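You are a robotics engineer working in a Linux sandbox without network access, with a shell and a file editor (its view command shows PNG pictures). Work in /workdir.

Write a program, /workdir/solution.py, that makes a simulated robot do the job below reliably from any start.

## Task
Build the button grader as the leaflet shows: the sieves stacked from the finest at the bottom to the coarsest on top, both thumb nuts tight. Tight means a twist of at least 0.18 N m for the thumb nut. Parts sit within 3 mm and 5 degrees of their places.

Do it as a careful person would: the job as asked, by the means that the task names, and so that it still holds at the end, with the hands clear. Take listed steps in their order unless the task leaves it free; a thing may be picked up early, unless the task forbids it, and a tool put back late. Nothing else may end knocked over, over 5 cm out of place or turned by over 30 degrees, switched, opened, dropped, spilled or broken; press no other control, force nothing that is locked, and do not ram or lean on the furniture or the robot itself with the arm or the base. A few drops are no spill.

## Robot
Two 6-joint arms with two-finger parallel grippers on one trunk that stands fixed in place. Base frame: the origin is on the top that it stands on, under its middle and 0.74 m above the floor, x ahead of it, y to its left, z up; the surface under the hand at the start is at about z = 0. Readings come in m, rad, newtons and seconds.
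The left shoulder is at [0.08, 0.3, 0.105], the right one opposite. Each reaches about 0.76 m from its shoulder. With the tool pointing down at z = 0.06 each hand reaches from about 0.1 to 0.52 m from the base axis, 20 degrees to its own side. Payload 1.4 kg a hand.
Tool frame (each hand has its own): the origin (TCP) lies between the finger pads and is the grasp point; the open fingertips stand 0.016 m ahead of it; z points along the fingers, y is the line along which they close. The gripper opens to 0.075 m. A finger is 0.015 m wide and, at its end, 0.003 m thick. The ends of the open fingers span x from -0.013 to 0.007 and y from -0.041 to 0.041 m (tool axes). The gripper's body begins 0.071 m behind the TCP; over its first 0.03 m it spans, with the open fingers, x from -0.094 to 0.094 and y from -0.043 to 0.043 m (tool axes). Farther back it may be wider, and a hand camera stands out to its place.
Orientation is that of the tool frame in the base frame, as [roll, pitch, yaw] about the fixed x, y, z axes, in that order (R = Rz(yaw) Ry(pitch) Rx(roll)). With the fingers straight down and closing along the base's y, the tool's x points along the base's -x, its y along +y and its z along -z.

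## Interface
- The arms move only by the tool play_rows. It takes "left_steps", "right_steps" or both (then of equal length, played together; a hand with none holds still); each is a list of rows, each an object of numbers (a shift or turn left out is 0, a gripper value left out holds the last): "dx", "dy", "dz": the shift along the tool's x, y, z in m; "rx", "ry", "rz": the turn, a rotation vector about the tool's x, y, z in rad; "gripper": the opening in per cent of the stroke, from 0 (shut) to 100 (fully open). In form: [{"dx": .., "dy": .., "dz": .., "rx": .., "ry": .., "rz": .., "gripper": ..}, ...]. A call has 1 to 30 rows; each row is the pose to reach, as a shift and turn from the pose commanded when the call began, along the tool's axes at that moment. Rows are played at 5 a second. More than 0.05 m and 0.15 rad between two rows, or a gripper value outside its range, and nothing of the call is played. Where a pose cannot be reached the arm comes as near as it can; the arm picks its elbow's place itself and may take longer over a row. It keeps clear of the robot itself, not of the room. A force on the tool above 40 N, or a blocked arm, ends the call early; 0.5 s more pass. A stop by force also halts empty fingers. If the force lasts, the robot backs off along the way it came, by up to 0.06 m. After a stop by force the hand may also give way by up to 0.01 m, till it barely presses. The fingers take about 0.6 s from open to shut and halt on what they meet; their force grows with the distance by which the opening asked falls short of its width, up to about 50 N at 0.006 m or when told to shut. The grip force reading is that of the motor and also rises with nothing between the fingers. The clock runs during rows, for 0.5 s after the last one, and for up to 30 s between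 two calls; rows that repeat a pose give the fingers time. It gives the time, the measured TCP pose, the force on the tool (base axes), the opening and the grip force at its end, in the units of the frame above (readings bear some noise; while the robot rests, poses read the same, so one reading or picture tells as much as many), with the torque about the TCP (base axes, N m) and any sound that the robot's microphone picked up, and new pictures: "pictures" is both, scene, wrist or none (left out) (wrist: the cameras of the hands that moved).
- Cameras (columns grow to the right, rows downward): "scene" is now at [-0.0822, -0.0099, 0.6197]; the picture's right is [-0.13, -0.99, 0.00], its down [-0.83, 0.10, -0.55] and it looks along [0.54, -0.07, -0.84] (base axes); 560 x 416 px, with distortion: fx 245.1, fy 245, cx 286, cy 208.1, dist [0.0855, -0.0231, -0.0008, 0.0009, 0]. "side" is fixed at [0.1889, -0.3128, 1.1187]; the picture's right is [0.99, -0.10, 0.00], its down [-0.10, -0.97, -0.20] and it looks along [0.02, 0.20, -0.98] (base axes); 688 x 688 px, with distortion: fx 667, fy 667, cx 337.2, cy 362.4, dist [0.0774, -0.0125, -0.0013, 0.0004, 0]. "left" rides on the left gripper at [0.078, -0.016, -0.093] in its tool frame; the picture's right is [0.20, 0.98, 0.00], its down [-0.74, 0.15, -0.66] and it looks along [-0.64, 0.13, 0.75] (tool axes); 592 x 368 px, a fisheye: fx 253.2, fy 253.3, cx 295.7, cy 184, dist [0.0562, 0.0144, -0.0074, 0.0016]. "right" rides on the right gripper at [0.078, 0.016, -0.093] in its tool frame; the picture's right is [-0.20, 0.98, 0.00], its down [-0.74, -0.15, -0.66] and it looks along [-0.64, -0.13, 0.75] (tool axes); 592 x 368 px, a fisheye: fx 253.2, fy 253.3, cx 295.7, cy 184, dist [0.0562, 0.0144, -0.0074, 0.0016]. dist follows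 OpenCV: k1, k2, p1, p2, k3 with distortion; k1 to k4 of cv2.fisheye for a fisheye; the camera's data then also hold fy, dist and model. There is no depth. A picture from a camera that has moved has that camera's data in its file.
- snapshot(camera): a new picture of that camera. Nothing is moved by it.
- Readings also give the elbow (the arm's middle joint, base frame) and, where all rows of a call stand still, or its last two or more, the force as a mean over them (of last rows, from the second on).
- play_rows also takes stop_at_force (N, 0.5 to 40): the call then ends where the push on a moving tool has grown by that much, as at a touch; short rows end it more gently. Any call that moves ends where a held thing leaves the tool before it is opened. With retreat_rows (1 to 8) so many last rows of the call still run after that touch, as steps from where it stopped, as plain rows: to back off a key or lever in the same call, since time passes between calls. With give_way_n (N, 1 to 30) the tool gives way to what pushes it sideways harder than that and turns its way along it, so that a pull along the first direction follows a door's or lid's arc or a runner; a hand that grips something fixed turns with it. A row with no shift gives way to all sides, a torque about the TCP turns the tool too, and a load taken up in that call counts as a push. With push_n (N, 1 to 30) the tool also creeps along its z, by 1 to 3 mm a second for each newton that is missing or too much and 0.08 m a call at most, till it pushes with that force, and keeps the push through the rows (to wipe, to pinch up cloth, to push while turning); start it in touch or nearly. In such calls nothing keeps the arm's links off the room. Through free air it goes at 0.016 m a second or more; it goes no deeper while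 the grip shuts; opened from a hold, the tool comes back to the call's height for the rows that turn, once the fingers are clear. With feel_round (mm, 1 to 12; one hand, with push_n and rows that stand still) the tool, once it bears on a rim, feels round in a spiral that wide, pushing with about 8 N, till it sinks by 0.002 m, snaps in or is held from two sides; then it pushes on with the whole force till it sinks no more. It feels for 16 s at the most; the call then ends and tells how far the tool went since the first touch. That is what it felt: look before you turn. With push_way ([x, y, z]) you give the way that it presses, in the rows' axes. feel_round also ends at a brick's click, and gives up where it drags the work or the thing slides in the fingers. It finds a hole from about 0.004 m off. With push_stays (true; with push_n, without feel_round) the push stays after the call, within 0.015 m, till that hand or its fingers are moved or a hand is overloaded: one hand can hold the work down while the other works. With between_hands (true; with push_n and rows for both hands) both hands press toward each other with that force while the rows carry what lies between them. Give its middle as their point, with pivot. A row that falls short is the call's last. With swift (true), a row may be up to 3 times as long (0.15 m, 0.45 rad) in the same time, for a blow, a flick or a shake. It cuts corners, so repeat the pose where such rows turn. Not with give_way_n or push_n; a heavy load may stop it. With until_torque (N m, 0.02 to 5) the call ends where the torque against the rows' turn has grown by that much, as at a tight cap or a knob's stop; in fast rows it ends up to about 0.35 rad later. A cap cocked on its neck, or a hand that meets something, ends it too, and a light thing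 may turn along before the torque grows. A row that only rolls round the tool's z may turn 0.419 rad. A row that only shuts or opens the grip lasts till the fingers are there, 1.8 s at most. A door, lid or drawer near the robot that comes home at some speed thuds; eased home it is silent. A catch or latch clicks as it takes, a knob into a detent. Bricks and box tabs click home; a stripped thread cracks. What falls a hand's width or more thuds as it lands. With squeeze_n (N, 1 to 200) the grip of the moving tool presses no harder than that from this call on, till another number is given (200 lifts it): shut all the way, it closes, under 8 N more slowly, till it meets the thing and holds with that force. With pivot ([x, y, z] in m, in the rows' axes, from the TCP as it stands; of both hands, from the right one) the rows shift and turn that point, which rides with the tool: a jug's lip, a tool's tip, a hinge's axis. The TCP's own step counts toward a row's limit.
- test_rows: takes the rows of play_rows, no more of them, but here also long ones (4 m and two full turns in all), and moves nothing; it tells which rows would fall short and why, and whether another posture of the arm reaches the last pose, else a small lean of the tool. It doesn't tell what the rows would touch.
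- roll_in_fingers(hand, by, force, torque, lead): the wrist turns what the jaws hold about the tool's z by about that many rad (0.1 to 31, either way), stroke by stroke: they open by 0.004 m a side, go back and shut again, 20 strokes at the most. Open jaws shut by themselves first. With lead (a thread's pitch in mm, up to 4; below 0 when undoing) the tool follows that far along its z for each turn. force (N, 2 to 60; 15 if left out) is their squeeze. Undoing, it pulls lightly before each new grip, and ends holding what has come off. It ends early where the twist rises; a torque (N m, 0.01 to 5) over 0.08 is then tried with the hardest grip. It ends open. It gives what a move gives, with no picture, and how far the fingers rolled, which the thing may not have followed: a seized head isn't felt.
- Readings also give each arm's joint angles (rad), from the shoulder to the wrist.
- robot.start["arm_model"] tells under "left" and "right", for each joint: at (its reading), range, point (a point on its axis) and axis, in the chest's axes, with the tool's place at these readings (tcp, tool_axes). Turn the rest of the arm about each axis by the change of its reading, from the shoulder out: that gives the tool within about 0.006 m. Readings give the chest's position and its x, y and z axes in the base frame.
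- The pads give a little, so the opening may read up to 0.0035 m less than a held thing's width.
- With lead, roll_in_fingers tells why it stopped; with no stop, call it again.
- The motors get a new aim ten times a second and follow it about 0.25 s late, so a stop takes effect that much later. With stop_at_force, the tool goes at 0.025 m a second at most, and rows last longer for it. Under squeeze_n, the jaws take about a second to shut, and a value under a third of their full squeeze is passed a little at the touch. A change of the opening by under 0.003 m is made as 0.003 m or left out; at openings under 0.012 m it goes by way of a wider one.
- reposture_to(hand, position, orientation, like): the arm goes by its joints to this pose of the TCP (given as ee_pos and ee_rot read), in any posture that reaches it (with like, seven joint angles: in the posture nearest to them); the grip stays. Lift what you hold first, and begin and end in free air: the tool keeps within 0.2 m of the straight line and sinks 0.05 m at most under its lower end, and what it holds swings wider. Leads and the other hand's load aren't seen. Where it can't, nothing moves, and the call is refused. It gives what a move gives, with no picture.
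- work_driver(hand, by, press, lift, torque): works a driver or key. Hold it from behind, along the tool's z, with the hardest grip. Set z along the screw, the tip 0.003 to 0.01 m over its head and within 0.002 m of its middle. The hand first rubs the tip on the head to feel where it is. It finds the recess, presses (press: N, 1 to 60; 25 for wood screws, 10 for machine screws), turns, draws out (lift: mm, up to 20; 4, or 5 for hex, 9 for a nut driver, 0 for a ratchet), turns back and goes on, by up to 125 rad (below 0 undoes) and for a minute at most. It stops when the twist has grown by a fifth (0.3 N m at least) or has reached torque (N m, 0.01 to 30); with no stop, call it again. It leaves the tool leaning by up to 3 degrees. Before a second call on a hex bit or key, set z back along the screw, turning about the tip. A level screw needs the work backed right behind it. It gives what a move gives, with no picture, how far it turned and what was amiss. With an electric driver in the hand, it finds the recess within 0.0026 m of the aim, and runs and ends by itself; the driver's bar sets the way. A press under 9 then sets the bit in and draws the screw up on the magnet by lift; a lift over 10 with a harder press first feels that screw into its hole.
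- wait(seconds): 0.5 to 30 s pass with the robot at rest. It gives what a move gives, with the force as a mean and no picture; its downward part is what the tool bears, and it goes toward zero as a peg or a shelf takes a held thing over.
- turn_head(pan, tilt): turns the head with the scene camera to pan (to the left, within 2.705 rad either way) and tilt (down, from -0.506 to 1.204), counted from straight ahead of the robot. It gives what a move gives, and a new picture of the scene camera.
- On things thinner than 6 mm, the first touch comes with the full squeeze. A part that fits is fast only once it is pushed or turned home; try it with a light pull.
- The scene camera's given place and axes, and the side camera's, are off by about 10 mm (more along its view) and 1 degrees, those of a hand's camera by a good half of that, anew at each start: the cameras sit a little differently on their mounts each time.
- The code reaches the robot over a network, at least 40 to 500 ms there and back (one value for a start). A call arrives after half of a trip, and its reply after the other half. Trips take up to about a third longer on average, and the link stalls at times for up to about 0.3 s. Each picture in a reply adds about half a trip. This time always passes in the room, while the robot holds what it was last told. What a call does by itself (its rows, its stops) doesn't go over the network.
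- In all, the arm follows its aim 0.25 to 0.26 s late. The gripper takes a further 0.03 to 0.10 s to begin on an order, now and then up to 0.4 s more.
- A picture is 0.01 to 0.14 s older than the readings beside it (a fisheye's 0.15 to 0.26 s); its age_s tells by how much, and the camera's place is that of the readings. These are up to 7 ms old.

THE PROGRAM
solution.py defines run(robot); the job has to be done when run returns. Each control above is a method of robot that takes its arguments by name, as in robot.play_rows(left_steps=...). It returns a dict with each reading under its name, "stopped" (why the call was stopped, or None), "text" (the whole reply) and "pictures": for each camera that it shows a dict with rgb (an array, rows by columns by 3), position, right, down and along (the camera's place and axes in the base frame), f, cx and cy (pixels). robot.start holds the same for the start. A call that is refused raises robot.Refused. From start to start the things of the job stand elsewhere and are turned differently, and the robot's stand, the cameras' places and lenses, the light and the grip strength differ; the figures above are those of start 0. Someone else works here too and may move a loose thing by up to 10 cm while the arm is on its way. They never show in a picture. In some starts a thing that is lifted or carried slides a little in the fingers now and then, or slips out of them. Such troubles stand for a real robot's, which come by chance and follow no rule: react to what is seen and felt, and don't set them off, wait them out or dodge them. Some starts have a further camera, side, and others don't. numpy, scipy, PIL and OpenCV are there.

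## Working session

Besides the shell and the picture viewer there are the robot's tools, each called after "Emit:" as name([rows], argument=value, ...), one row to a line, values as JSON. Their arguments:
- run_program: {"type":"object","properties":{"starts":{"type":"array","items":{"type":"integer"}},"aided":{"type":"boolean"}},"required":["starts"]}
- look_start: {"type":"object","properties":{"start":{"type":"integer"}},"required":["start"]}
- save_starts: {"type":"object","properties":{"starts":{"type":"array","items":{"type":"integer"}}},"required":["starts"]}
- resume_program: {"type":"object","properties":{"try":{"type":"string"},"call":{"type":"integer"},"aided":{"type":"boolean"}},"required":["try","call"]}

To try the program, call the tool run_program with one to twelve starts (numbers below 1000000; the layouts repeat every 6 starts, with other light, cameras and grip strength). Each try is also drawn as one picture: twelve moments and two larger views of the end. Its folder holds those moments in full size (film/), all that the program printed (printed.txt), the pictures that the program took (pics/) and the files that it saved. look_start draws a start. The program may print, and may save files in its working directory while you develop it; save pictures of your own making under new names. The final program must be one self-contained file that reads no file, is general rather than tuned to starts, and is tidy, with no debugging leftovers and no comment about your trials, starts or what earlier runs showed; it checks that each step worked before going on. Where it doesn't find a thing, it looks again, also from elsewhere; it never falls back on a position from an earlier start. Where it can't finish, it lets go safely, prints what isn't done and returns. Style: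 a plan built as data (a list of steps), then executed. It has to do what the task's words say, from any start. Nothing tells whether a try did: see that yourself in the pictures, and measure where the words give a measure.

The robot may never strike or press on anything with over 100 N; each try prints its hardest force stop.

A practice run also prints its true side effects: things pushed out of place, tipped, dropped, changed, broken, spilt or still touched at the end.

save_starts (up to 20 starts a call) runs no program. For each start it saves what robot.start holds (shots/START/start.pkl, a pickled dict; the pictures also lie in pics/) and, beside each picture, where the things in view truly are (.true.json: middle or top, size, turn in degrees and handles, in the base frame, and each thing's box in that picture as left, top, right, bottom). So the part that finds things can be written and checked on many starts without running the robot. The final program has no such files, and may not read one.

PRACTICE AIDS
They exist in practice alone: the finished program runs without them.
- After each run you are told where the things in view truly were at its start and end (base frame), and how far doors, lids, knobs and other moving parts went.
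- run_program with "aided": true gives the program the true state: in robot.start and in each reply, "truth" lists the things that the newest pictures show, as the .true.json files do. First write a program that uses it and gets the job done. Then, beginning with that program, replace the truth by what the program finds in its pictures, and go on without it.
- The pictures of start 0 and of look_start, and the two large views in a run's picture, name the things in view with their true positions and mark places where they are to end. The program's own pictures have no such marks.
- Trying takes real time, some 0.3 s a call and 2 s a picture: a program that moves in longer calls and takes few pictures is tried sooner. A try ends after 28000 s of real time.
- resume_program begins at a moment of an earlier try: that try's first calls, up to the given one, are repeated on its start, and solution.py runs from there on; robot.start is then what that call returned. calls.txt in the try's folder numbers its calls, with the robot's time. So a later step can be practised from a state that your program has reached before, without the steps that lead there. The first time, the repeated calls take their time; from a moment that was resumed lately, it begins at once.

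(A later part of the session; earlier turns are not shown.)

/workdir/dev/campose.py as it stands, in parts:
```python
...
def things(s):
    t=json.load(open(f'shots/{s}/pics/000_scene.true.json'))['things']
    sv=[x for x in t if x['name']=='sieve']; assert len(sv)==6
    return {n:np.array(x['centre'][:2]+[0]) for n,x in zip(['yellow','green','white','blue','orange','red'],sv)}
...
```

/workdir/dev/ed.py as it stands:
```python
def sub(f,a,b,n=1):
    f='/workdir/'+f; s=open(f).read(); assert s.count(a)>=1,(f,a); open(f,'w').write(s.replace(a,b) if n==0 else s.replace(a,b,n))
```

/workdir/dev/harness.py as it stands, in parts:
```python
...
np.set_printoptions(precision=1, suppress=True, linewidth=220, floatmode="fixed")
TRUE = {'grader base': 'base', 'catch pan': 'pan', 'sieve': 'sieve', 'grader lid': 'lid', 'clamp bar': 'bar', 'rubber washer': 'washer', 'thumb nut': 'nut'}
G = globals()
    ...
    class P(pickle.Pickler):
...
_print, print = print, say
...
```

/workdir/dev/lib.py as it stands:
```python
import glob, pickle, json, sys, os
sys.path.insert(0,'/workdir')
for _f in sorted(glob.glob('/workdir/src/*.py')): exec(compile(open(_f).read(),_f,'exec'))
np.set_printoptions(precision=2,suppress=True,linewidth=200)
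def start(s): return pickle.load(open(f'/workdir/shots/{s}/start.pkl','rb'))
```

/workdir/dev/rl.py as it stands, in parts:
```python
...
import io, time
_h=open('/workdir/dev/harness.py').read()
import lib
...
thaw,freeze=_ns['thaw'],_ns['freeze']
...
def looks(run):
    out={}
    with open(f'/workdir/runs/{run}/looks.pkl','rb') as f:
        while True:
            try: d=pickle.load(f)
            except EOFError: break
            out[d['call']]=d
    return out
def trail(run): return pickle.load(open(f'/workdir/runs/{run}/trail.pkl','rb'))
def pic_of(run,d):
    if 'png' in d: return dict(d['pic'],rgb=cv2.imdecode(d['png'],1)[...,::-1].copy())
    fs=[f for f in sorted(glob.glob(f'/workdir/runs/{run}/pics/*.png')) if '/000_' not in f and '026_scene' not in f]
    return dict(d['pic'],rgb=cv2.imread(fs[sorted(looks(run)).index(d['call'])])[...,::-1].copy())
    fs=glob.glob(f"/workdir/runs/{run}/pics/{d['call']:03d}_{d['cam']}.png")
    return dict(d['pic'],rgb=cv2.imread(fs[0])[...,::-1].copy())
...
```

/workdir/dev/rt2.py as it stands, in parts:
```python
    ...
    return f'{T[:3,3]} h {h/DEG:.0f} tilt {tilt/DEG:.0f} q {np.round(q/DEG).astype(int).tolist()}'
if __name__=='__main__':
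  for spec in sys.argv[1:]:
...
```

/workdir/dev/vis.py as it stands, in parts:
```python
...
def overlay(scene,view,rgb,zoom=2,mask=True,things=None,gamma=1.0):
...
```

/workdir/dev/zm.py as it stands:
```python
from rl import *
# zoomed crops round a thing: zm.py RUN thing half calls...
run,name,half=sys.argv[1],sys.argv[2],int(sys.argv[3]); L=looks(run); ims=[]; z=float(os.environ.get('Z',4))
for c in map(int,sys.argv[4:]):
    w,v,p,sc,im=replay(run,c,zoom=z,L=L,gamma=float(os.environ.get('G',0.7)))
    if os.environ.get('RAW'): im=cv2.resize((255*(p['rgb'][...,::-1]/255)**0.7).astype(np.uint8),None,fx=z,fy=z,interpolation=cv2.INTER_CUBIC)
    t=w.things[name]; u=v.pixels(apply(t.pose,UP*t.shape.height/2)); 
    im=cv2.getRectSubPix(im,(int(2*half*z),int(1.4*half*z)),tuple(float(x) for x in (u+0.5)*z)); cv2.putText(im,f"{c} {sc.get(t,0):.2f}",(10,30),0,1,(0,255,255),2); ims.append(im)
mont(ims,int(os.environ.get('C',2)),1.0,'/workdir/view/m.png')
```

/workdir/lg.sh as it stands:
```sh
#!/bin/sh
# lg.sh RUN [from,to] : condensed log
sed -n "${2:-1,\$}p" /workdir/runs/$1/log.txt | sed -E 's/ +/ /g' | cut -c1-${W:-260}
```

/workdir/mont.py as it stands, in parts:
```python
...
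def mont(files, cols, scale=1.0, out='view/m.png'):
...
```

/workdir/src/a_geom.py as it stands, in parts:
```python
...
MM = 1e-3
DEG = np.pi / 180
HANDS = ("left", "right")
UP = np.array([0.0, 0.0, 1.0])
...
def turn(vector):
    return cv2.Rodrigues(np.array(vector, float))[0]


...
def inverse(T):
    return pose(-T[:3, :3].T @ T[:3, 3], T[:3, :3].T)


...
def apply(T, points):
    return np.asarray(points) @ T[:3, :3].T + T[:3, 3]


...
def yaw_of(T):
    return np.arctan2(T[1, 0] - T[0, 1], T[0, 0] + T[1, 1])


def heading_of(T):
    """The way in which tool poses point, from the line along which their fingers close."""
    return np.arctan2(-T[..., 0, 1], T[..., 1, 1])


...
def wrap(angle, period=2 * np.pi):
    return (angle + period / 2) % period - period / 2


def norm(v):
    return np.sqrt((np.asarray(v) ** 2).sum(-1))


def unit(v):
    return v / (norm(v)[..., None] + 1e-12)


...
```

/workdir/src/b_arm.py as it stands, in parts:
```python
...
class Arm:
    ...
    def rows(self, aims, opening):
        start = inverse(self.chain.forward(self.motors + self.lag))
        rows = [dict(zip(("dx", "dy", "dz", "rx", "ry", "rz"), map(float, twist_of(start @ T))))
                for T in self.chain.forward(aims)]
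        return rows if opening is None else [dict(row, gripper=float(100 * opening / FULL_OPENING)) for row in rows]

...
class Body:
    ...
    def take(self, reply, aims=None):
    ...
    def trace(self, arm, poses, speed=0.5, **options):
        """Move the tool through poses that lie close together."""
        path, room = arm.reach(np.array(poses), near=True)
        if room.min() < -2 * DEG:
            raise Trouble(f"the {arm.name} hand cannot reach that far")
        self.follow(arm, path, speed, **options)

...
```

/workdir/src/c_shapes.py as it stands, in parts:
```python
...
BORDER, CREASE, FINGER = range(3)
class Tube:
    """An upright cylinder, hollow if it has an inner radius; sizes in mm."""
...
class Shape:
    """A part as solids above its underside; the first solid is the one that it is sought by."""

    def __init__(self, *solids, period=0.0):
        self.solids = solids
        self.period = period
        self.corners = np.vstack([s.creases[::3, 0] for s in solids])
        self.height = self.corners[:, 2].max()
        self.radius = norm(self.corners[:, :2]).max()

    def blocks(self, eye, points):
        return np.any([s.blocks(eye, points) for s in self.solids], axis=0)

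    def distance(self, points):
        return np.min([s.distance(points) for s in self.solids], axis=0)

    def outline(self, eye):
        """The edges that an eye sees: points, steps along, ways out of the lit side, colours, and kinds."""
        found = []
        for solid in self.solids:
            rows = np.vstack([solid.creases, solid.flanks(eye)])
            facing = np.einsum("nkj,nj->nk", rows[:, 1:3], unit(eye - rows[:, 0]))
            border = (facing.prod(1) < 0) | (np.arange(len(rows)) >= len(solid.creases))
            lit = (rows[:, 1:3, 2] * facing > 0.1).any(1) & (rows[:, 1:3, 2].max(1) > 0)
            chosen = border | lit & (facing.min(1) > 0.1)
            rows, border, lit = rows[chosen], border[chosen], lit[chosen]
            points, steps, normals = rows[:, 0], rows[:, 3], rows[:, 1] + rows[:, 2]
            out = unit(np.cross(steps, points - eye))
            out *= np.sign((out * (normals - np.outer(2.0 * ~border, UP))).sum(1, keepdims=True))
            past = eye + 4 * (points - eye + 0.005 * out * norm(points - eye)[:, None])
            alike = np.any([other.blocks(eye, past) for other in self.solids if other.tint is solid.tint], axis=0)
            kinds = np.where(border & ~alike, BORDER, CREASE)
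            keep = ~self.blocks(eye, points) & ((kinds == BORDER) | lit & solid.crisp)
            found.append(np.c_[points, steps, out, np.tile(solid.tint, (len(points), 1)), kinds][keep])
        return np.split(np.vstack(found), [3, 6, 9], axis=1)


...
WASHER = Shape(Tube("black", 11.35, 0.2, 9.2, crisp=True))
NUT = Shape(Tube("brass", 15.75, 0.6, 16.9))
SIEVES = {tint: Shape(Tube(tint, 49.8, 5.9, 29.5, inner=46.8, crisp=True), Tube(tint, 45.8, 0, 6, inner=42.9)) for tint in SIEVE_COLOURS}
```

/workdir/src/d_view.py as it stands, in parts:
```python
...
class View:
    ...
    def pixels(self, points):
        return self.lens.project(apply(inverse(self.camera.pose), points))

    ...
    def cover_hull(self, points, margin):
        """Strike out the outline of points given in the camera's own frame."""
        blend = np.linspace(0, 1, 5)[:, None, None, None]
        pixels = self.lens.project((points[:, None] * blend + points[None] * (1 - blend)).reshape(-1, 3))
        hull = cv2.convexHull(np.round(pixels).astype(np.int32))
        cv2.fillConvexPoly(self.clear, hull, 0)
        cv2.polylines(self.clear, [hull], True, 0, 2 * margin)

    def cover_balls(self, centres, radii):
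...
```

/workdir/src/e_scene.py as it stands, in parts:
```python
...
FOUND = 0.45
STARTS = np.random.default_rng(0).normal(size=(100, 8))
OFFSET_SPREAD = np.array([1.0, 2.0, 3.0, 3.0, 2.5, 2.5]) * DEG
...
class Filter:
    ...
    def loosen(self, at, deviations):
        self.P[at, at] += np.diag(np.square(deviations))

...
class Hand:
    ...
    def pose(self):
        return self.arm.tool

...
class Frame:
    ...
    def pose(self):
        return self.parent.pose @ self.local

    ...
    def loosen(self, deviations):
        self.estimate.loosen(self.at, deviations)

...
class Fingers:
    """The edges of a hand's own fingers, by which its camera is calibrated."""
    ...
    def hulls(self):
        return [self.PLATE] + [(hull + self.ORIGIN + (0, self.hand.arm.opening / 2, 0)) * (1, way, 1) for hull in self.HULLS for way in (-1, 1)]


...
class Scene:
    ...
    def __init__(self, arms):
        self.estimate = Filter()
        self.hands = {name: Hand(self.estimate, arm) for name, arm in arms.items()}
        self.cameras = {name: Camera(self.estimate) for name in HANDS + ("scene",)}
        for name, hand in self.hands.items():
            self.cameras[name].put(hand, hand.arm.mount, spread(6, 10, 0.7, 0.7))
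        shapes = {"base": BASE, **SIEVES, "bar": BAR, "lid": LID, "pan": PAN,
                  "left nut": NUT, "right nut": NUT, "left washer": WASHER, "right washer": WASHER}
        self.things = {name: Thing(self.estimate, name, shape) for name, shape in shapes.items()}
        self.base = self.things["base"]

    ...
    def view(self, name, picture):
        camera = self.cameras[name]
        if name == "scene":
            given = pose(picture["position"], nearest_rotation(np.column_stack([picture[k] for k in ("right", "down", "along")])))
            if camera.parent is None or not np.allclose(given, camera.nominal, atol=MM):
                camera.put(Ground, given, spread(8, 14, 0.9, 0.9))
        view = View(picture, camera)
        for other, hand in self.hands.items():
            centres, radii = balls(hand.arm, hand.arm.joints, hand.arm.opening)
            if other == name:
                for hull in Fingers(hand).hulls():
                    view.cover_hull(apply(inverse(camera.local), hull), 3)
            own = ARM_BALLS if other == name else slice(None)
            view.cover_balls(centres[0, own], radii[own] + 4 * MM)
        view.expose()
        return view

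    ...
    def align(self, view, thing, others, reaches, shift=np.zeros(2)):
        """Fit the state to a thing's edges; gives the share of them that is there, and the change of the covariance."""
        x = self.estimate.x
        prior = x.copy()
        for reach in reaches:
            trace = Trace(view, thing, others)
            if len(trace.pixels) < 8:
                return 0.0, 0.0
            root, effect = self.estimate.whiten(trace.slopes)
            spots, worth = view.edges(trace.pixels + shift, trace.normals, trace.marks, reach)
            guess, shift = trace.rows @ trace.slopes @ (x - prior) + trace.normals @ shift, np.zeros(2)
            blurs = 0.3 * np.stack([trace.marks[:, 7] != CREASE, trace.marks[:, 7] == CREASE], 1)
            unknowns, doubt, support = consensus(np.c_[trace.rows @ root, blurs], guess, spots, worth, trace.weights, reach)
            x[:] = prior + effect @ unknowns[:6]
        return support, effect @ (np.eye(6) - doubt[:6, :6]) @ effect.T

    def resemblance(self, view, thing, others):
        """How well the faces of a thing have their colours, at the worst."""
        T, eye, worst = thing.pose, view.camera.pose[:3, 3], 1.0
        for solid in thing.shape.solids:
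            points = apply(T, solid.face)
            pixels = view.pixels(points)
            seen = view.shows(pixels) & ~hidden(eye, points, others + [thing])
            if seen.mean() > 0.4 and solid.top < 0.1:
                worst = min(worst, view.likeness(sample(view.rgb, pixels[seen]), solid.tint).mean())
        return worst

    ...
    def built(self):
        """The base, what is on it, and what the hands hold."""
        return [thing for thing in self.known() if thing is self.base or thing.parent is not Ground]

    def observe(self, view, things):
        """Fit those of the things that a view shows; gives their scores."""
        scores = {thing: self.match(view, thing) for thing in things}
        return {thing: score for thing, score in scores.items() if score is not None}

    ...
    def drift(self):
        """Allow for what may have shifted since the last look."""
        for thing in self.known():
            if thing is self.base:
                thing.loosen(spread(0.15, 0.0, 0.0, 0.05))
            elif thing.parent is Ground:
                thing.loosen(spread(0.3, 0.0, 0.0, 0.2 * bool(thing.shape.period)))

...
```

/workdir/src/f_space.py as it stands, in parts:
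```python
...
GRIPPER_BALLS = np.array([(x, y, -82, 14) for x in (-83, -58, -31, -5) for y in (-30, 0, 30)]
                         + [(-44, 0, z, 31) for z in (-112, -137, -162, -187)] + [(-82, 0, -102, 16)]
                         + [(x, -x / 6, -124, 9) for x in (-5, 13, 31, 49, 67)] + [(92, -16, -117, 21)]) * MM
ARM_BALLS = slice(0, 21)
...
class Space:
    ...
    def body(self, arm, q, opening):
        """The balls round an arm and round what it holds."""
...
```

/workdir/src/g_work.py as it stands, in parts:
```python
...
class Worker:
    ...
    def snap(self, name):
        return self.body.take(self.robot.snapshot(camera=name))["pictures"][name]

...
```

```bash
cd /workdir && ls runs/025_start6 | head -40; for s in 6 8 11; do echo $s; grep -E "turned|stroke " runs/025_start$s/log.txt | sed -E 's/ +/ /g' | awk '{print}' | cut -c1-120 | awk 'NR<3 || $0 ~ /stroke/ || $4!="25" || $5>0.3' ; done
```

```text
calls.txt
ck_0.pkl
ck_1069.pkl
ck_1070.pkl
ck_109.pkl
ck_149.pkl
ck_16.pkl
ck_217.pkl
ck_253.pkl
ck_285.pkl
ck_344.pkl
ck_38.pkl
ck_381.pkl
ck_429.pkl
ck_491.pkl
ck_581.pkl
ck_618.pkl
ck_659.pkl
ck_68.pkl
ck_8.pkl
ck_847.pkl
film
film.png
log.txt
looks.pkl
pics
printed.txt
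solution.py
trail.pkl
6
[659 1030s] stroke left 40.0 2.89 -107.11
[671 1056s] turned None 0.22 [ 0.0 -13.0 13.0] [-7.0 2.5 -9.2] 7.89 2.34
[805 1384s] turned 25 0.41 [ 10.0 -11.0 35.0] [-8.1 -0.4 -1.8] 0.96 2.67
[811 1399s] turned 31 0.37 [ 4.0 -7.0 30.0] [-8.7 0.2 -2.4] 0.9 3.29
[820 1419s] turned 37 0.4 [ 3.0 -5.0 49.0] [-10.4 -4.9 -3.7] 0.83 0.62
[827 1436s] turned 43 0.04 [2.0 0.0 3.0] [ 0.2 -1.0 0.5] 0.83 0.38
[836 1457s] turned 43 0.7 [ 0.0 -9.0 66.0] [-8.0 -0.7 -3.0] 0.54 3.08
[844 1475s] turned 43 0.48 [ 13.0 -16.0 45.0] [-8.4 -0.1 -2.6] 0.64 2.46
[847 1482s] stroke right 40.0 87.6 -12.4
[857 1505s] turned None 0.15 [9.0 1.0 9.0] [ 1.4 -6.4 -7.3] 7.49 1.94
[1000 1853s] turned 25 0.51 [-1.0 12.0 47.0] [ 1.3 -5.2 -2.1] 0.14 3.21
[1007 1870s] turned 25 0.44 [ 6.0 16.0 39.0] [ 1.9 -6.8 -0.7] 0.15 3.17
[1014 1887s] turned 31 0.45 [ 5.0 3.0 37.0] [-1.3 -6.0 0.0] 0.11 5.54
[1021 1903s] turned 37 0.44 [ 1.0 7.0 39.0] [ 0.3 -6.0 0.0] 0.02 3.14
[1027 1919s] turned 43 0.48 [ 1.0 7.0 46.0] [ 4.9 -7.1 -2.7] 0.03 1.79
[1038 1940s] turned 15 0.35 [ 6.0 9.0 30.0] [ 0.6 -6.2 -0.3] -0.58 4.34
[1051 1972s] turned 35 0.32 [-15.0 7.0 30.0] [ 3.0 -6.0 -1.5] 0.08 3.65
[1058 1987s] turned 200 0.8 [-1.0 10.0 74.0] [ 4.4 -6.9 -1.8] 0.14 4.32
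[1066 2003s] turned None 0.15 [10.0 8.0 9.0] [ 1.3 -6.5 -6.3] -0.3 2.9
8
[750 1211s] stroke left 40.0 3.14 -106.86
[762 1238s] turned None 0.17 [ 1.0 -8.0 12.0] [-7.8 2.4 -8.0] 7.68 1.48
[909 1594s] turned 25 0.44 [ 2.0 -20.0 40.0] [-8.6 -0.6 -8.3] 0.63 2.38
[915 1609s] turned 31 0.45 [ 5.0 -2.0 37.0] [-7.5 1.0 -8.9] 0.46 3.84
[921 1625s] turned 37 0.58 [ 3.0 -15.0 53.0] [-8.4 -0.6 -8.6] 0.42 2.96
[930 1646s] turned 37 0.66 [ 5.0 -10.0 60.0] [-8.2 0.9 -3.8] 0.38 4.29
[933 1652s] stroke right 35.0 85.63 -14.37
[943 1676s] turned None 0.12 [10.0 0.0 7.0] [ 0.0 -5.7 -8.0] 8.09 0.93
[1088 2032s] turned 25 0.5 [ 5.0 2.0 48.0] [ 2.8 -6.3 -1.3] 0.83 3.15
[1095 2049s] turned 25 0.44 [18.0 10.0 42.0] [ 2.1 -7.2 -2.0] 0.72 3.64
[1101 2064s] turned 31 0.56 [ 4.0 6.0 51.0] [ 0.6 -6.5 0.0] 0.74 3.59
[1107 2080s] turned 15 0.3 [15.0 5.0 29.0] [ 1.7 -6.2 -0.9] 0.79 2.22
[1124 2116s] stroke right 35.0 85.85 -14.15
[1133 2133s] turned None 0.14 [13.0 -1.0 11.0] [ 0.5 -4.7 -5.5] 0.8 1.32
[1142 2153s] turned 25 0.57 [13.0 1.0 53.0] [ 0.4 -5.9 -1.1] 0.7 3.55
[1148 2168s] turned 25 0.44 [ 2.0 5.0 41.0] [-0.5 -4.3 -0.1] 0.61 3.74
[1156 2187s] turned 15 0.37 [ 7.0 -1.0 37.0] [ 3.2 -6.2 -1.5] 0.68 3.59
[1163 2204s] turned 25 0.4 [15.0 -5.0 44.0] [ 3.2 -7.0 -2.5] 0.76 3.2
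[1169 2220s] turned 35 0.46 [ 3.0 6.0 45.0] [ 1.4 -5.8 -0.8] 0.72 2.96
[1178 2239s] turned 200 0.4 [ 9.0 -3.0 36.0] [ 2.5 -6.6 -1.1] 0.67 3.3
[1188 2258s] turned None 0.17 [15.0 0.0 12.0] [ 0.2 -4.8 -6.7] 0.32 3.55
11
[711 1042s] stroke left 45.0 3.34 -106.66
[721 1064s] turned None 0.21 [ 6.0 -9.0 10.0] [-10.5 1.7 -8.7] 7.51 1.28
[869 1408s] turned 25 0.37 [ 6.0 -3.0 32.0] [-9.4 0.7 -1.5] 0.33 3.08
[875 1423s] turned 31 0.45 [ 9.0 -2.0 36.0] [-8.6 2.8 -1.8] 0.25 3.21
[882 1440s] turned 37 0.53 [ 9.0 -9.0 48.0] [-8.6 0.8 -3.1] 0.19 3.0
[888 1454s] turned 37 0.51 [12.0 3.0 45.0] [-9.3 0.0 -3.3] 0.18 3.29
[891 1460s] stroke right 40.0 81.97 -18.03
[902 1484s] turned None 0.21 [14.0 1.0 15.0] [ 0.4 -7.2 -6.9] 7.94 1.73
[1056 1840s] turned 25 0.39 [ 3.0 2.0 33.0] [ 0.1 -6.2 0.0] 0.83 3.34
[1063 1856s] turned 31 0.34 [17.0 5.0 31.0] [ 1.8 -6.3 -1.6] 0.77 2.33
[1069 1870s] turned 37 0.46 [27.0 2.0 42.0] [ 1.2 -7.5 -1.5] 0.66 2.89
[1077 1888s] turned 43 0.5 [ 8.0 5.0 44.0] [ 0.9 -7.0 -2.0] 0.69 4.83
[1083 1902s] turned 43 0.55 [ 2.0 2.0 50.0] [ 0.8 -5.4 0.4] 0.72 4.16
[1089 1917s] turned 15 0.31 [10.0 5.0 26.0] [-0.1 -6.4 -0.5] 0.81 2.28
[1095 1932s] turned 25 0.46 [ 6.0 6.0 42.0] [ 2.2 -6.2 -1.3] 0.72 3.08
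[1101 1946s] turned 35 0.58 [ 8.0 4.0 53.0] [ 0.2 -5.3 0.2] 0.69 4.28
[1110 1965s] turned 200 0.6 [17.0 6.0 52.0] [ 0.9 -6.6 0.6] 0.74 4.59
[1120 1982s] turned None 0.2 [12.0 7.0 12.0] [ 0.9 -7.1 -6.9] 0.45 4.26
```

```bash
cd /workdir && W=220 ./lg.sh 025_start7 | awk -F'[][ ]' '$2>=835 && $2<=882' | grep -v "want"; grep -c "look .* scene" runs/025_*/log.txt; grep -h "started\|sits" runs/025_*/log.txt | grep -A1 started | cut -c1-100 | grep -v "^--" | head -50; Z=4 python3 dev/zm.py 025_start7 "right nut" 60 857 861 864 923
```

```text
[839 1182s] look right right nut:0.73 | right nut [-11.6 -11.3 0.3] tilt 2.4/1; base [-2.8 -6.4 0.5] tilt 0.1/0 yaw -1.1;
[843 1193s] look right base:0.88 blue:0.52 orange:0.60 right nut:0.84 right washer:0.60 | right nut [-2.3 -4.2 -1.3] tilt 3.2/3; base [-2.1 -7.2 0.5] tilt 0.1/0 yaw -1.0;
[846 1196s] look right base:0.98 green:0.57 white:0.55 blue:0.52 orange:0.50 right nut:0.77 | right nut [-1.8 -4.1 -1.4] tilt 0.8/1; base [-2.0 -7.2 0.5] tilt 0.1/0 yaw -1.0;
[846 1196s] hover [-0.0 -0.2 2.2 0.5 -0.6 -0.1]
[849 1199s] look right base:0.86 green:0.48 white:0.49 blue:0.45 orange:0.56 right nut:0.88 | right nut [-1.0 -3.0 -2.2] tilt 0.4/2; base [-2.0 -7.1 0.5] tilt 0.1/0 yaw -1.0;
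[849 1199s] hover [ 0.7 -1.0 0.0 0.5 0.0 0.8]
[853 1204s] look right base:0.95 green:0.57 white:0.50 blue:0.52 orange:0.49 right nut:0.92 | right nut [-0.7 -2.9 -1.8] tilt 0.8/1; base [-1.9 -7.1 0.5] tilt 0.1/0 yaw -1.0;
[853 1204s] hover [-0.7 0.9 0.6 0.8 -0.3 1.5]
[857 1208s] look right base:0.89 green:0.48 white:0.52 blue:0.47 orange:0.52 right nut:0.82 | right nut [-0.6 -2.6 -1.7] tilt 0.2/1; base [-1.9 -7.1 0.5] tilt 0.1/0 yaw -1.0;
[857 1208s] hover [ 0.3 -0.4 0.5 0.2 -0.2 1.7]
[861 1216s] look right base:0.94 orange:0.53 right nut:0.85 | right nut [ 1.3 -7.1 -2.5] tilt 0.7/2; base [-2.0 -7.2 0.5] tilt 0.1/0 yaw -1.0;
[861 1216s] started 8.75 0.65
[864 1220s] look right base:0.94 orange:0.53 right nut:0.81 | base [-2.2 -7.0 0.5] tilt 0.1/0 yaw -0.9; right nut [-3.3 -6.8 -1.0] tilt 9.8/11;
[864 1220s] sits [3.0 1.5 1.4] 9.79 4.07 0.81
[864 1220s] Trying to start the right nut: the right nut does not sit on its thread.
[865 1222s] chose 4.62 right 130.0 [-9.5 0.0 16.8 0.0 0.0 0.0]
[868 1226s] look right base:0.89 right nut:0.98 | base [-2.1 -7.1 0.5] tilt 0.1/0 yaw -1.0; right nut [-1.5 -6.1 -1.2] tilt 9.7/11;
[871 1229s] look right base:0.89 right nut:0.76 | base [-2.1 -7.1 0.5] tilt 0.1/0 yaw -1.0; right nut [-1.7 -6.3 -1.2] tilt 9.9/11;
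[874 1232s] look right base:0.83 orange:0.55 right nut:0.90 | base [-2.1 -7.0 0.5] tilt 0.1/0 yaw -1.0; right nut [-2.5 -6.8 -1.1] tilt 10.2/11;
[879 1239s] look right base:0.90 right nut:1.00 | right nut [-6.7 -9.1 1.0] tilt 12.2/13; base [-2.1 -7.0 0.5] tilt 0.1/0 yaw -1.0;
[882 1244s] look right base:0.91 right nut:1.00 right washer:0.42 | right nut [ -6.9 -14.0 2.1] tilt 0.2/0; base [-2.1 -7.5 0.5] tilt 0.1/0 yaw -1.1;
runs/025_start10/log.txt:0
runs/025_start11/log.txt:0
runs/025_start6/log.txt:0
runs/025_start7/log.txt:0
runs/025_start8/log.txt:0
runs/025_start9/log.txt:0
[977 1661s]    started 10.77 1.74
[998 1699s]    started 8.34 0.86
[1001 1705s]    sits [0.2 0.1 0.3] 1.42 0.68 0.94
[666 975s]    started 6.84 1.03
[669 978s]    sits [ 0.1 -0.4 -1.2] 1.3 -0.88 0.91
[707 1036s]    started 7.72 0.91
[710 1040s]    sits [0.5 0.3 0.2] 0.99 0.43 0.94
[614 960s]    started 7.68 1.35
[617 964s]    sits [-0.2 -0.3 -0.2] 1.67 0.28 0.96
[655 1024s]    started 7.68 0.75
[658 1028s]    sits [-0.1 -0.1 -0.4] 1.25 -0.02 0.95
[820 1154s]    started 7.62 1.18
[823 1157s]    sits [ 0.1 -0.3 -0.3] 1.64 0.16 0.94
[861 1216s]    started 8.75 0.65
[864 1220s]    sits [3.0 1.5 1.4] 9.79 4.07 0.81
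[897 1264s]    started 11.13 1.76
[928 1304s]    started 11.1 1.02
[944 1327s]    started 11.0 0.92
[963 1352s]    started 11.12 0.97
[71 124s]    sits [ 0.5  0.1 -0.1] 0.09 -0.01 0.72
[662 1045s]    started 8.14 1.0
[665 1050s]    sits [ 0.5 -0.2 -0.0] 1.76 0.44 0.9
[746 1205s]    started 8.66 1.03
[749 1209s]    sits [0.1 1.4 1.1] 0.78 1.34 0.93
```

View /workdir/view/m.png

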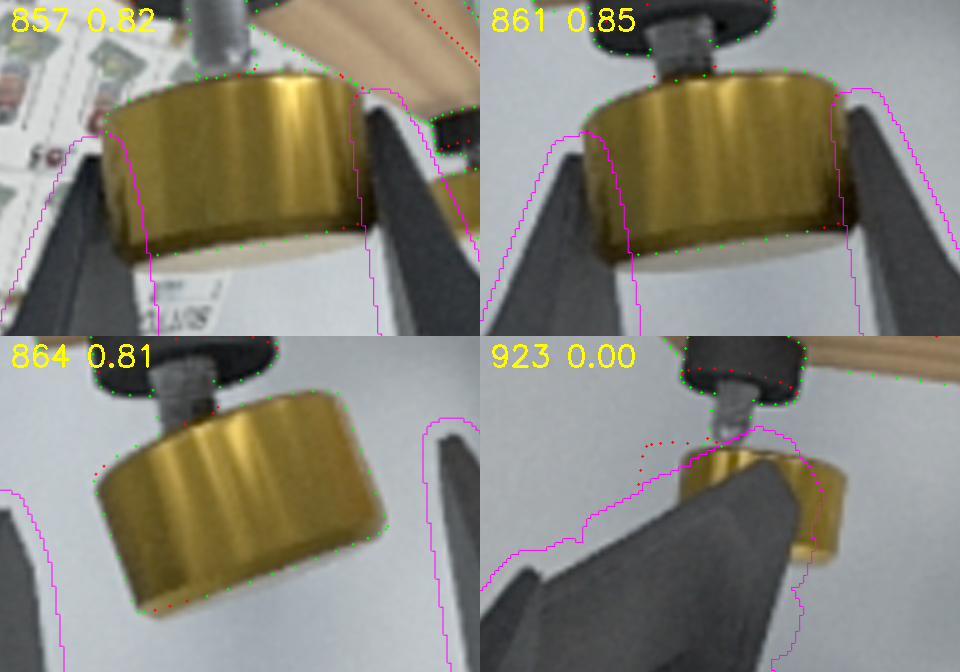

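```bash
cd /workdir && cat > dev/nv.py <<'E'
from rl import *
items=[]
for run in ('025_start6','025_start7','025_start8','025_start10','025_start11'):
    L=looks(run)
    for c,d in L.items():
        if d['cam']=='scene' or c%3: continue
        w=thaw(d['state']); C=w.scene.cameras[d['cam']].pose
        for n in ('left nut','right nut'):
            t=w.things.get(n)
            if t is None or not t.known: continue
            p=apply(t.pose,UP*0.009); e=C[:3,3]-p
            if norm(e)<0.175 and apply(inverse(C),p)[2]>0.8*norm(e): items.append((np.arcsin(unit(e)@t.pose[:3,2])/DEG,run,c,n,d))
items.sort(key=lambda i:i[0]); print(len(items),items[0][0],items[-1][0])
ims=[]
used=set()
for el in np.linspace(items[0][0],min(items[-1][0],50),24):
    i=min((i for i in items if (i[1],i[2]) not in used),key=lambda i:abs(i[0]-el)); used.add((i[1],i[2]))
    el,run,c,n,d=i; w=thaw(d['state']); p=pic_of(run,d); v=w.scene.view(d['cam'],p); u=v.pixels(apply(w.things[n].pose,UP*0.009))
    im=cv2.getRectSubPix(np.ascontiguousarray(p['rgb'][...,::-1]),(90,76),tuple(map(float,u))); im=cv2.resize(im,None,fx=2.4,fy=2.4,interpolation=cv2.INTER_CUBIC)
    cv2.putText(im,f'{el:.0f} s{run[9:]}',(4,20),0,0.6,(0,0,255),2); ims.append(im)
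mont(ims,6,1.0,'/workdir/view/m.png')
E
python3 dev/nv.py
```

```text
121 -0.11930220230376869 42.86551938047014
```

View /workdir/view/m.png

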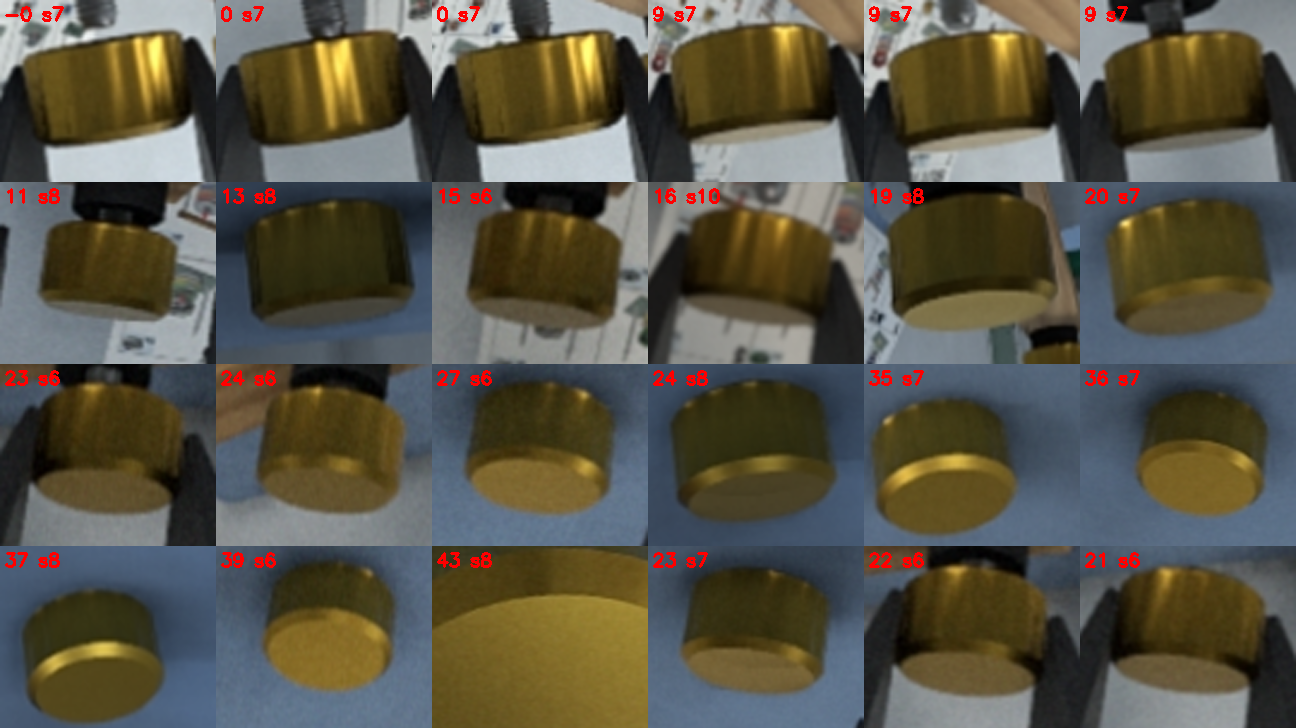

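```bash
cd /workdir && cat > /tmp/e1.py <<'E'
import sys; sys.path.insert(0,'/workdir/dev')
from ed import sub
# nut sheen
sub('src/c_shapes.py','''    """A part as solids above its underside; the first solid is the one that it is sought by."""

    def __init__(self, *solids, period=0.0):
        self.solids = solids
        self.period = period
''','''    """A part as solids above its underside; the first solid is the one that it is sought by.

    A top face that is seen at a slope flatter than sheen mirrors the room and has no colour of its own."""

    def __init__(self, *solids, period=0.0, sheen=0.0):
        self.solids = solids
        self.period, self.sheen = period, sheen
''')
sub('src/c_shapes.py','''            chosen = border | lit & (facing.min(1) > 0.1)
''','''            chosen = (border | lit & (facing.min(1) > 0.1)) & ((rows[:, 2, 2] <= 0) | (np.abs(facing[:, 1]) >= self.sheen))
''')
sub('src/c_shapes.py','NUT = Shape(Tube("brass", 15.75, 0.6, 16.9))','NUT = Shape(Tube("brass", 15.75, 0.6, 16.9), sheen=0.33)')
sub('src/e_scene.py','''            if seen.mean() > 0.4 and solid.top < 0.1:''','''            if seen.mean() > 0.4 and solid.top < 0.1 and unit(eye - points[0]) @ T[:3, 2] > thing.shape.sheen:''')
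# masks
sub('src/e_scene.py','''            if other == name:
                for hull in Fingers(hand).hulls():
                    view.cover_hull(apply(inverse(camera.local), hull), 3)
            own = ARM_BALLS if other == name else slice(None)
            view.cover_balls(centres[0, own], radii[own] + 4 * MM)
''','''            hulls = [apply(inverse(camera.pose) @ hand.pose, hull) for hull in Fingers(hand).hulls()]
            coarse = np.ones(len(radii), bool)
            if other == name or hand.arm.held and name in HANDS and unit(np.vstack(hulls))[:, 2].min() > 0.2:
                coarse[ARM_BALLS.stop:None if other == name else -len(GRIPPER_BALLS)] = False
                for hull in hulls:
                    view.cover_hull(hull, 3 if other == name else 2)
            view.cover_balls(centres[0, coarse], radii[coarse] + 4 * MM)
''')
# depth nuisance
sub('src/e_scene.py','''        """Fit the state to a thing's edges; gives the share of them that is there, and the change of the covariance."""
        x = self.estimate.x
        prior = x.copy()
''','''        """Fit the state to a thing's edges; gives the share of them that is there, and the change of the covariance.

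        The fit allows for blur, and takes no distance from the size of a small part in the camera's own hand."""
        x, arm = self.estimate.x, view.camera.parent.arm if view.camera.parent is not Ground else None
        prior, sight = x.copy(), np.zeros(3)
        if arm and thing is arm.held and thing.shape.radius < 0.02:
            sight = apply(thing.pose, UP * thing.shape.height / 2) - view.camera.pose[:3, 3]
''')
sub('src/e_scene.py','''            blurs = 0.3 * np.stack([trace.marks[:, 7] != CREASE, trace.marks[:, 7] == CREASE], 1)
''','''            blurs = 0.3 * np.stack([trace.marks[:, 7] != CREASE, trace.marks[:, 7] == CREASE, trace.rows[:, :3] @ sight], 1)
''')
E
python3 /tmp/e1.py
cat > dev/sq.py <<'E'
from rl import *
np.set_printoptions(precision=1,floatmode='fixed',suppress=True,linewidth=240)
KIND={'grader base': 'base', 'catch pan': 'pan', 'sieve': 'sieve', 'grader lid': 'lid', 'clamp bar': 'bar', 'rubber washer': 'washer', 'thumb nut': 'nut'}
H={'pan':26,'lid':28,'bar':14,'washer':10,'nut':18}
def true(th,T):
    kind='sieve' if th.name in SIEVES else th.name.split()[-1]
    some=[t for t in T if KIND.get(t['name'])==kind]
    t=min(some,key=lambda t:norm(apply(th.pose,UP*th.shape.height/2)-t['centre'])) if some else None
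    return t if t and norm(apply(th.pose,UP*th.shape.height/2)-t['centre'])<0.04 else None
def rel(w,arm,th,T):
    a,b=true(th,T),true(w.base,T) or next((t for t in T if t['name']=='grader base'),None)
    if a is None or b is None: return None
    e=(apply(th.pose,UP*H.get(th.name.split()[-1],30)/2000)-w.base.pose[:3,3])-(np.array(a['centre'])-np.r_[b['centre'][:2],0])
    yaw=wrap(yaw_of(w.base.pose)-b['yaw']*DEG,np.pi); e-=np.cross(UP*yaw,th.pose[:3,3]-w.base.pose[:3,3])
    return turn((0,0,-heading_of(arm.tool)))@e*1000
def seq(run,c0,c1,show=None,L=None):
    L=L or looks(run); w=thaw(L[c0]['state']); arm=next(a for a in w.arms.values() if a.held); th=arm.held; first=True; ims=[]; out=[]
    for a in w.arms.values(): a.__dict__.setdefault('way',np.zeros(6)); a.__dict__['vigour']=np.ones((2,6))
    for c,name,kw,r in trail(run):
        if c<c0 or c>c1: continue
        if c>c0: w.body.take(r)
        if name=='wait': w.scene.drift(); th.loosen(SLIDE(th,0.5))
        if name=='snapshot':
            d=L[c]; p=pic_of(run,d)
            if d['cam']!=arm.name and first:
                first=False; v=w.scene.view(d['cam'],p); w.scene.observe(v,[t for t in w.scene.built() if t is not th]); th.loosen(SLIDE(th,3.0))
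            v=w.scene.view(d['cam'],p); sc=w.scene.observe(v,w.scene.built()); e=rel(w,arm,th,d['truth'])
            out.append((c,d['cam']==arm.name,sc.get(th),e))
            if show is not None:
                print(c,d['cam'],sc.get(th) and round(sc[th],2),round(sc.get(w.base,0),2),e,'sd',np.sqrt(np.diag(w.scene.estimate.P[th.at,th.at]))[:3]*1000)
                if c in show:
                    im=overlay(w.scene,v,p['rgb'],5,gamma=0.7); u=v.pixels(apply(th.pose,UP*th.shape.height/2)); im=cv2.getRectSubPix(im,(420,300),tuple(float(x) for x in (u+0.5)*5)); cv2.putText(im,str(c),(10,30),0,1,(0,255,255),2); ims.append(im)
    if ims: mont(ims,3,1.0,'/workdir/view/m.png')
    return out
def SLIDE(th,d): return d*np.array([MM,0.2*MM,MM,0.2*DEG,DEG,0.1*DEG])
if __name__=='__main__':
    seq(sys.argv[1],int(sys.argv[2]),int(sys.argv[3]),list(map(int,sys.argv[4:])))
E
python3 dev/sq.py 025_start10 462 492 462 469 470 475 479 492
```

```text
Traceback (most recent call last):
  File "/workdir/dev/sq.py", line 37, in <module>
    seq(sys.argv[1],int(sys.argv[2]),int(sys.argv[3]),list(map(int,sys.argv[4:])))
    ~~~^^^^^^^^^^^^^^^^^^^^^^^^^^^^^^^^^^^^^^^^^^^^^^^^^^^^^^^^^^^^^^^^^^^^^^^^^^^
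  File "/workdir/dev/sq.py", line 27, in seq
    v=w.scene.view(d['cam'],p); sc=w.scene.observe(v,w.scene.built()); e=rel(w,arm,th,d['truth'])
                                   ~~~~~~~~~~~~~~~^^^^^^^^^^^^^^^^^^^
  File "/workdir/src/e_scene.py", line 348, in observe
    scores = {thing: self.match(view, thing) for thing in things}
                     ~~~~~~~~~~^^^^^^^^^^^^^
  File "/workdir/src/e_scene.py", line 334, in match
    support, change = self.align(view, thing, others, [min(radius, 4 + np.ptp(trace.pixels, axis=0).max() / 16, 16.0), 3.0, 2.0], shift)
                      ~~~~~~~~~~^^^^^^^^^^^^^^^^^^^^^^^^^^^^^^^^^^^^^^^^^^^^^^^^^^^^^^^^^^^^^^^^^^^^^^^^^^^^^^^^^^^^^^^^^^^^^^^^^^^^^^^^
  File "/workdir/src/e_scene.py", line 299, in align
    unknowns, doubt, support = consensus(np.c_[trace.rows @ root, blurs], guess, spots, worth, trace.weights, reach)
                               ~~~~~~~~~^^^^^^^^^^^^^^^^^^^^^^^^^^^^^^^^^^^^^^^^^^^^^^^^^^^^^^^^^^^^^^^^^^^^^^^^^^^^
  File "/workdir/src/e_scene.py", line 188, in consensus
    unknowns = unknowns + np.vstack([0 * eye[0], STARTS[:int(8 * max(0, reach - 3))] @ scatter.T])
                                                 ~~~~~~~~~~~~~~~~~~~~~~~~~~~~~~~~~~~~^~~~~~~~~~~
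ValueError: matmul: Input operand 1 has a mismatch in its core dimension 0, with gufunc signature (n?,k),(k,m?)->(n?,m?) (size 9 is different from 8)
```

View /workdir/view/m.png

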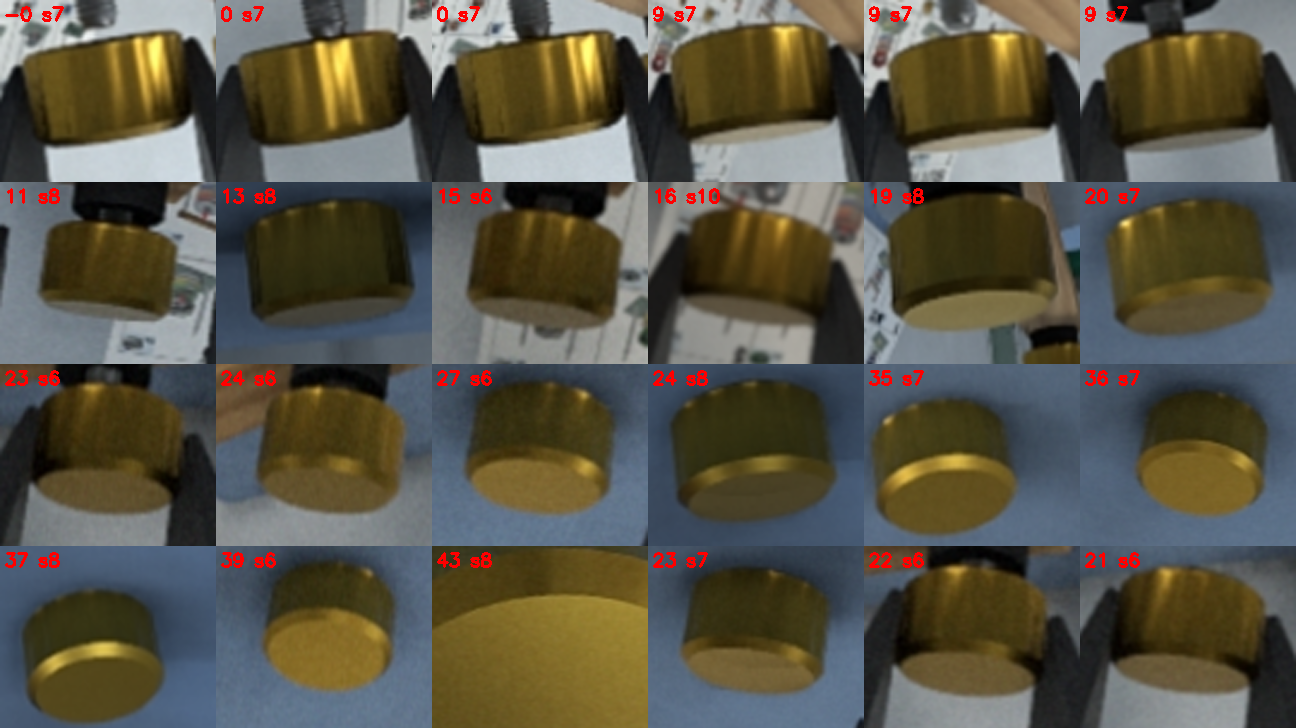

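```bash
cd /workdir && sed -i 's/size=(100, 8)/size=(100, 9)/; s/trace.rows\[:, :3\] @ sight\], 1)/trace.rows[:, :3] @ sight \/ 2], 1)/' src/e_scene.py && python3 dev/sq.py 025_start10 462 492 462 469 470 475 479 492
```

```text
462 right 0.85 0 [3.3 0.9 0.1] sd [2.1 0.4 0.4]
465 right 1.0 0.93 [-0.7  0.3  0.4] sd [2.1 0.3 0.4]
469 right 1.0 0.89 [-1.1 -0.2  0.0] sd [2.2 0.3 0.4]
470 left 1.0 0.91 [ 0.4 -0.3 -0.8] sd [0.4 0.7 0.3]
474 right 1.0 0.92 [ 0.8  0.1 -0.4] sd [0.6 0.4 0.2]
475 left 1.0 0.9 [ 0.6  0.1 -0.3] sd [0.4 0.4 0.2]
478 right 1.0 0.87 [0.6 0.2 0.3] sd [0.6 0.3 0.2]
479 left 1.0 0.92 [0.6 0.1 0.2] sd [0.4 0.3 0.2]
483 right 1.0 0.92 [-0.4 -0.4  1.2] sd [0.6 0.3 0.2]
484 left 0.46 0.95 [ 0.2 -0.5  0.8] sd [0.4 0.3 0.2]
487 right 1.0 0.92 [0.4 0.1 0.9] sd [0.6 0.3 0.2]
488 left 1.0 0.95 [ 0.5  0.1 -0.3] sd [0.4 0.3 0.2]
491 right 1.0 0.91 [ 0.6 -0.1 -0.2] sd [0.6 0.2 0.2]
492 left 1.0 0.93 [ 0.5 -0.1 -0.3] sd [0.4 0.2 0.2]
```

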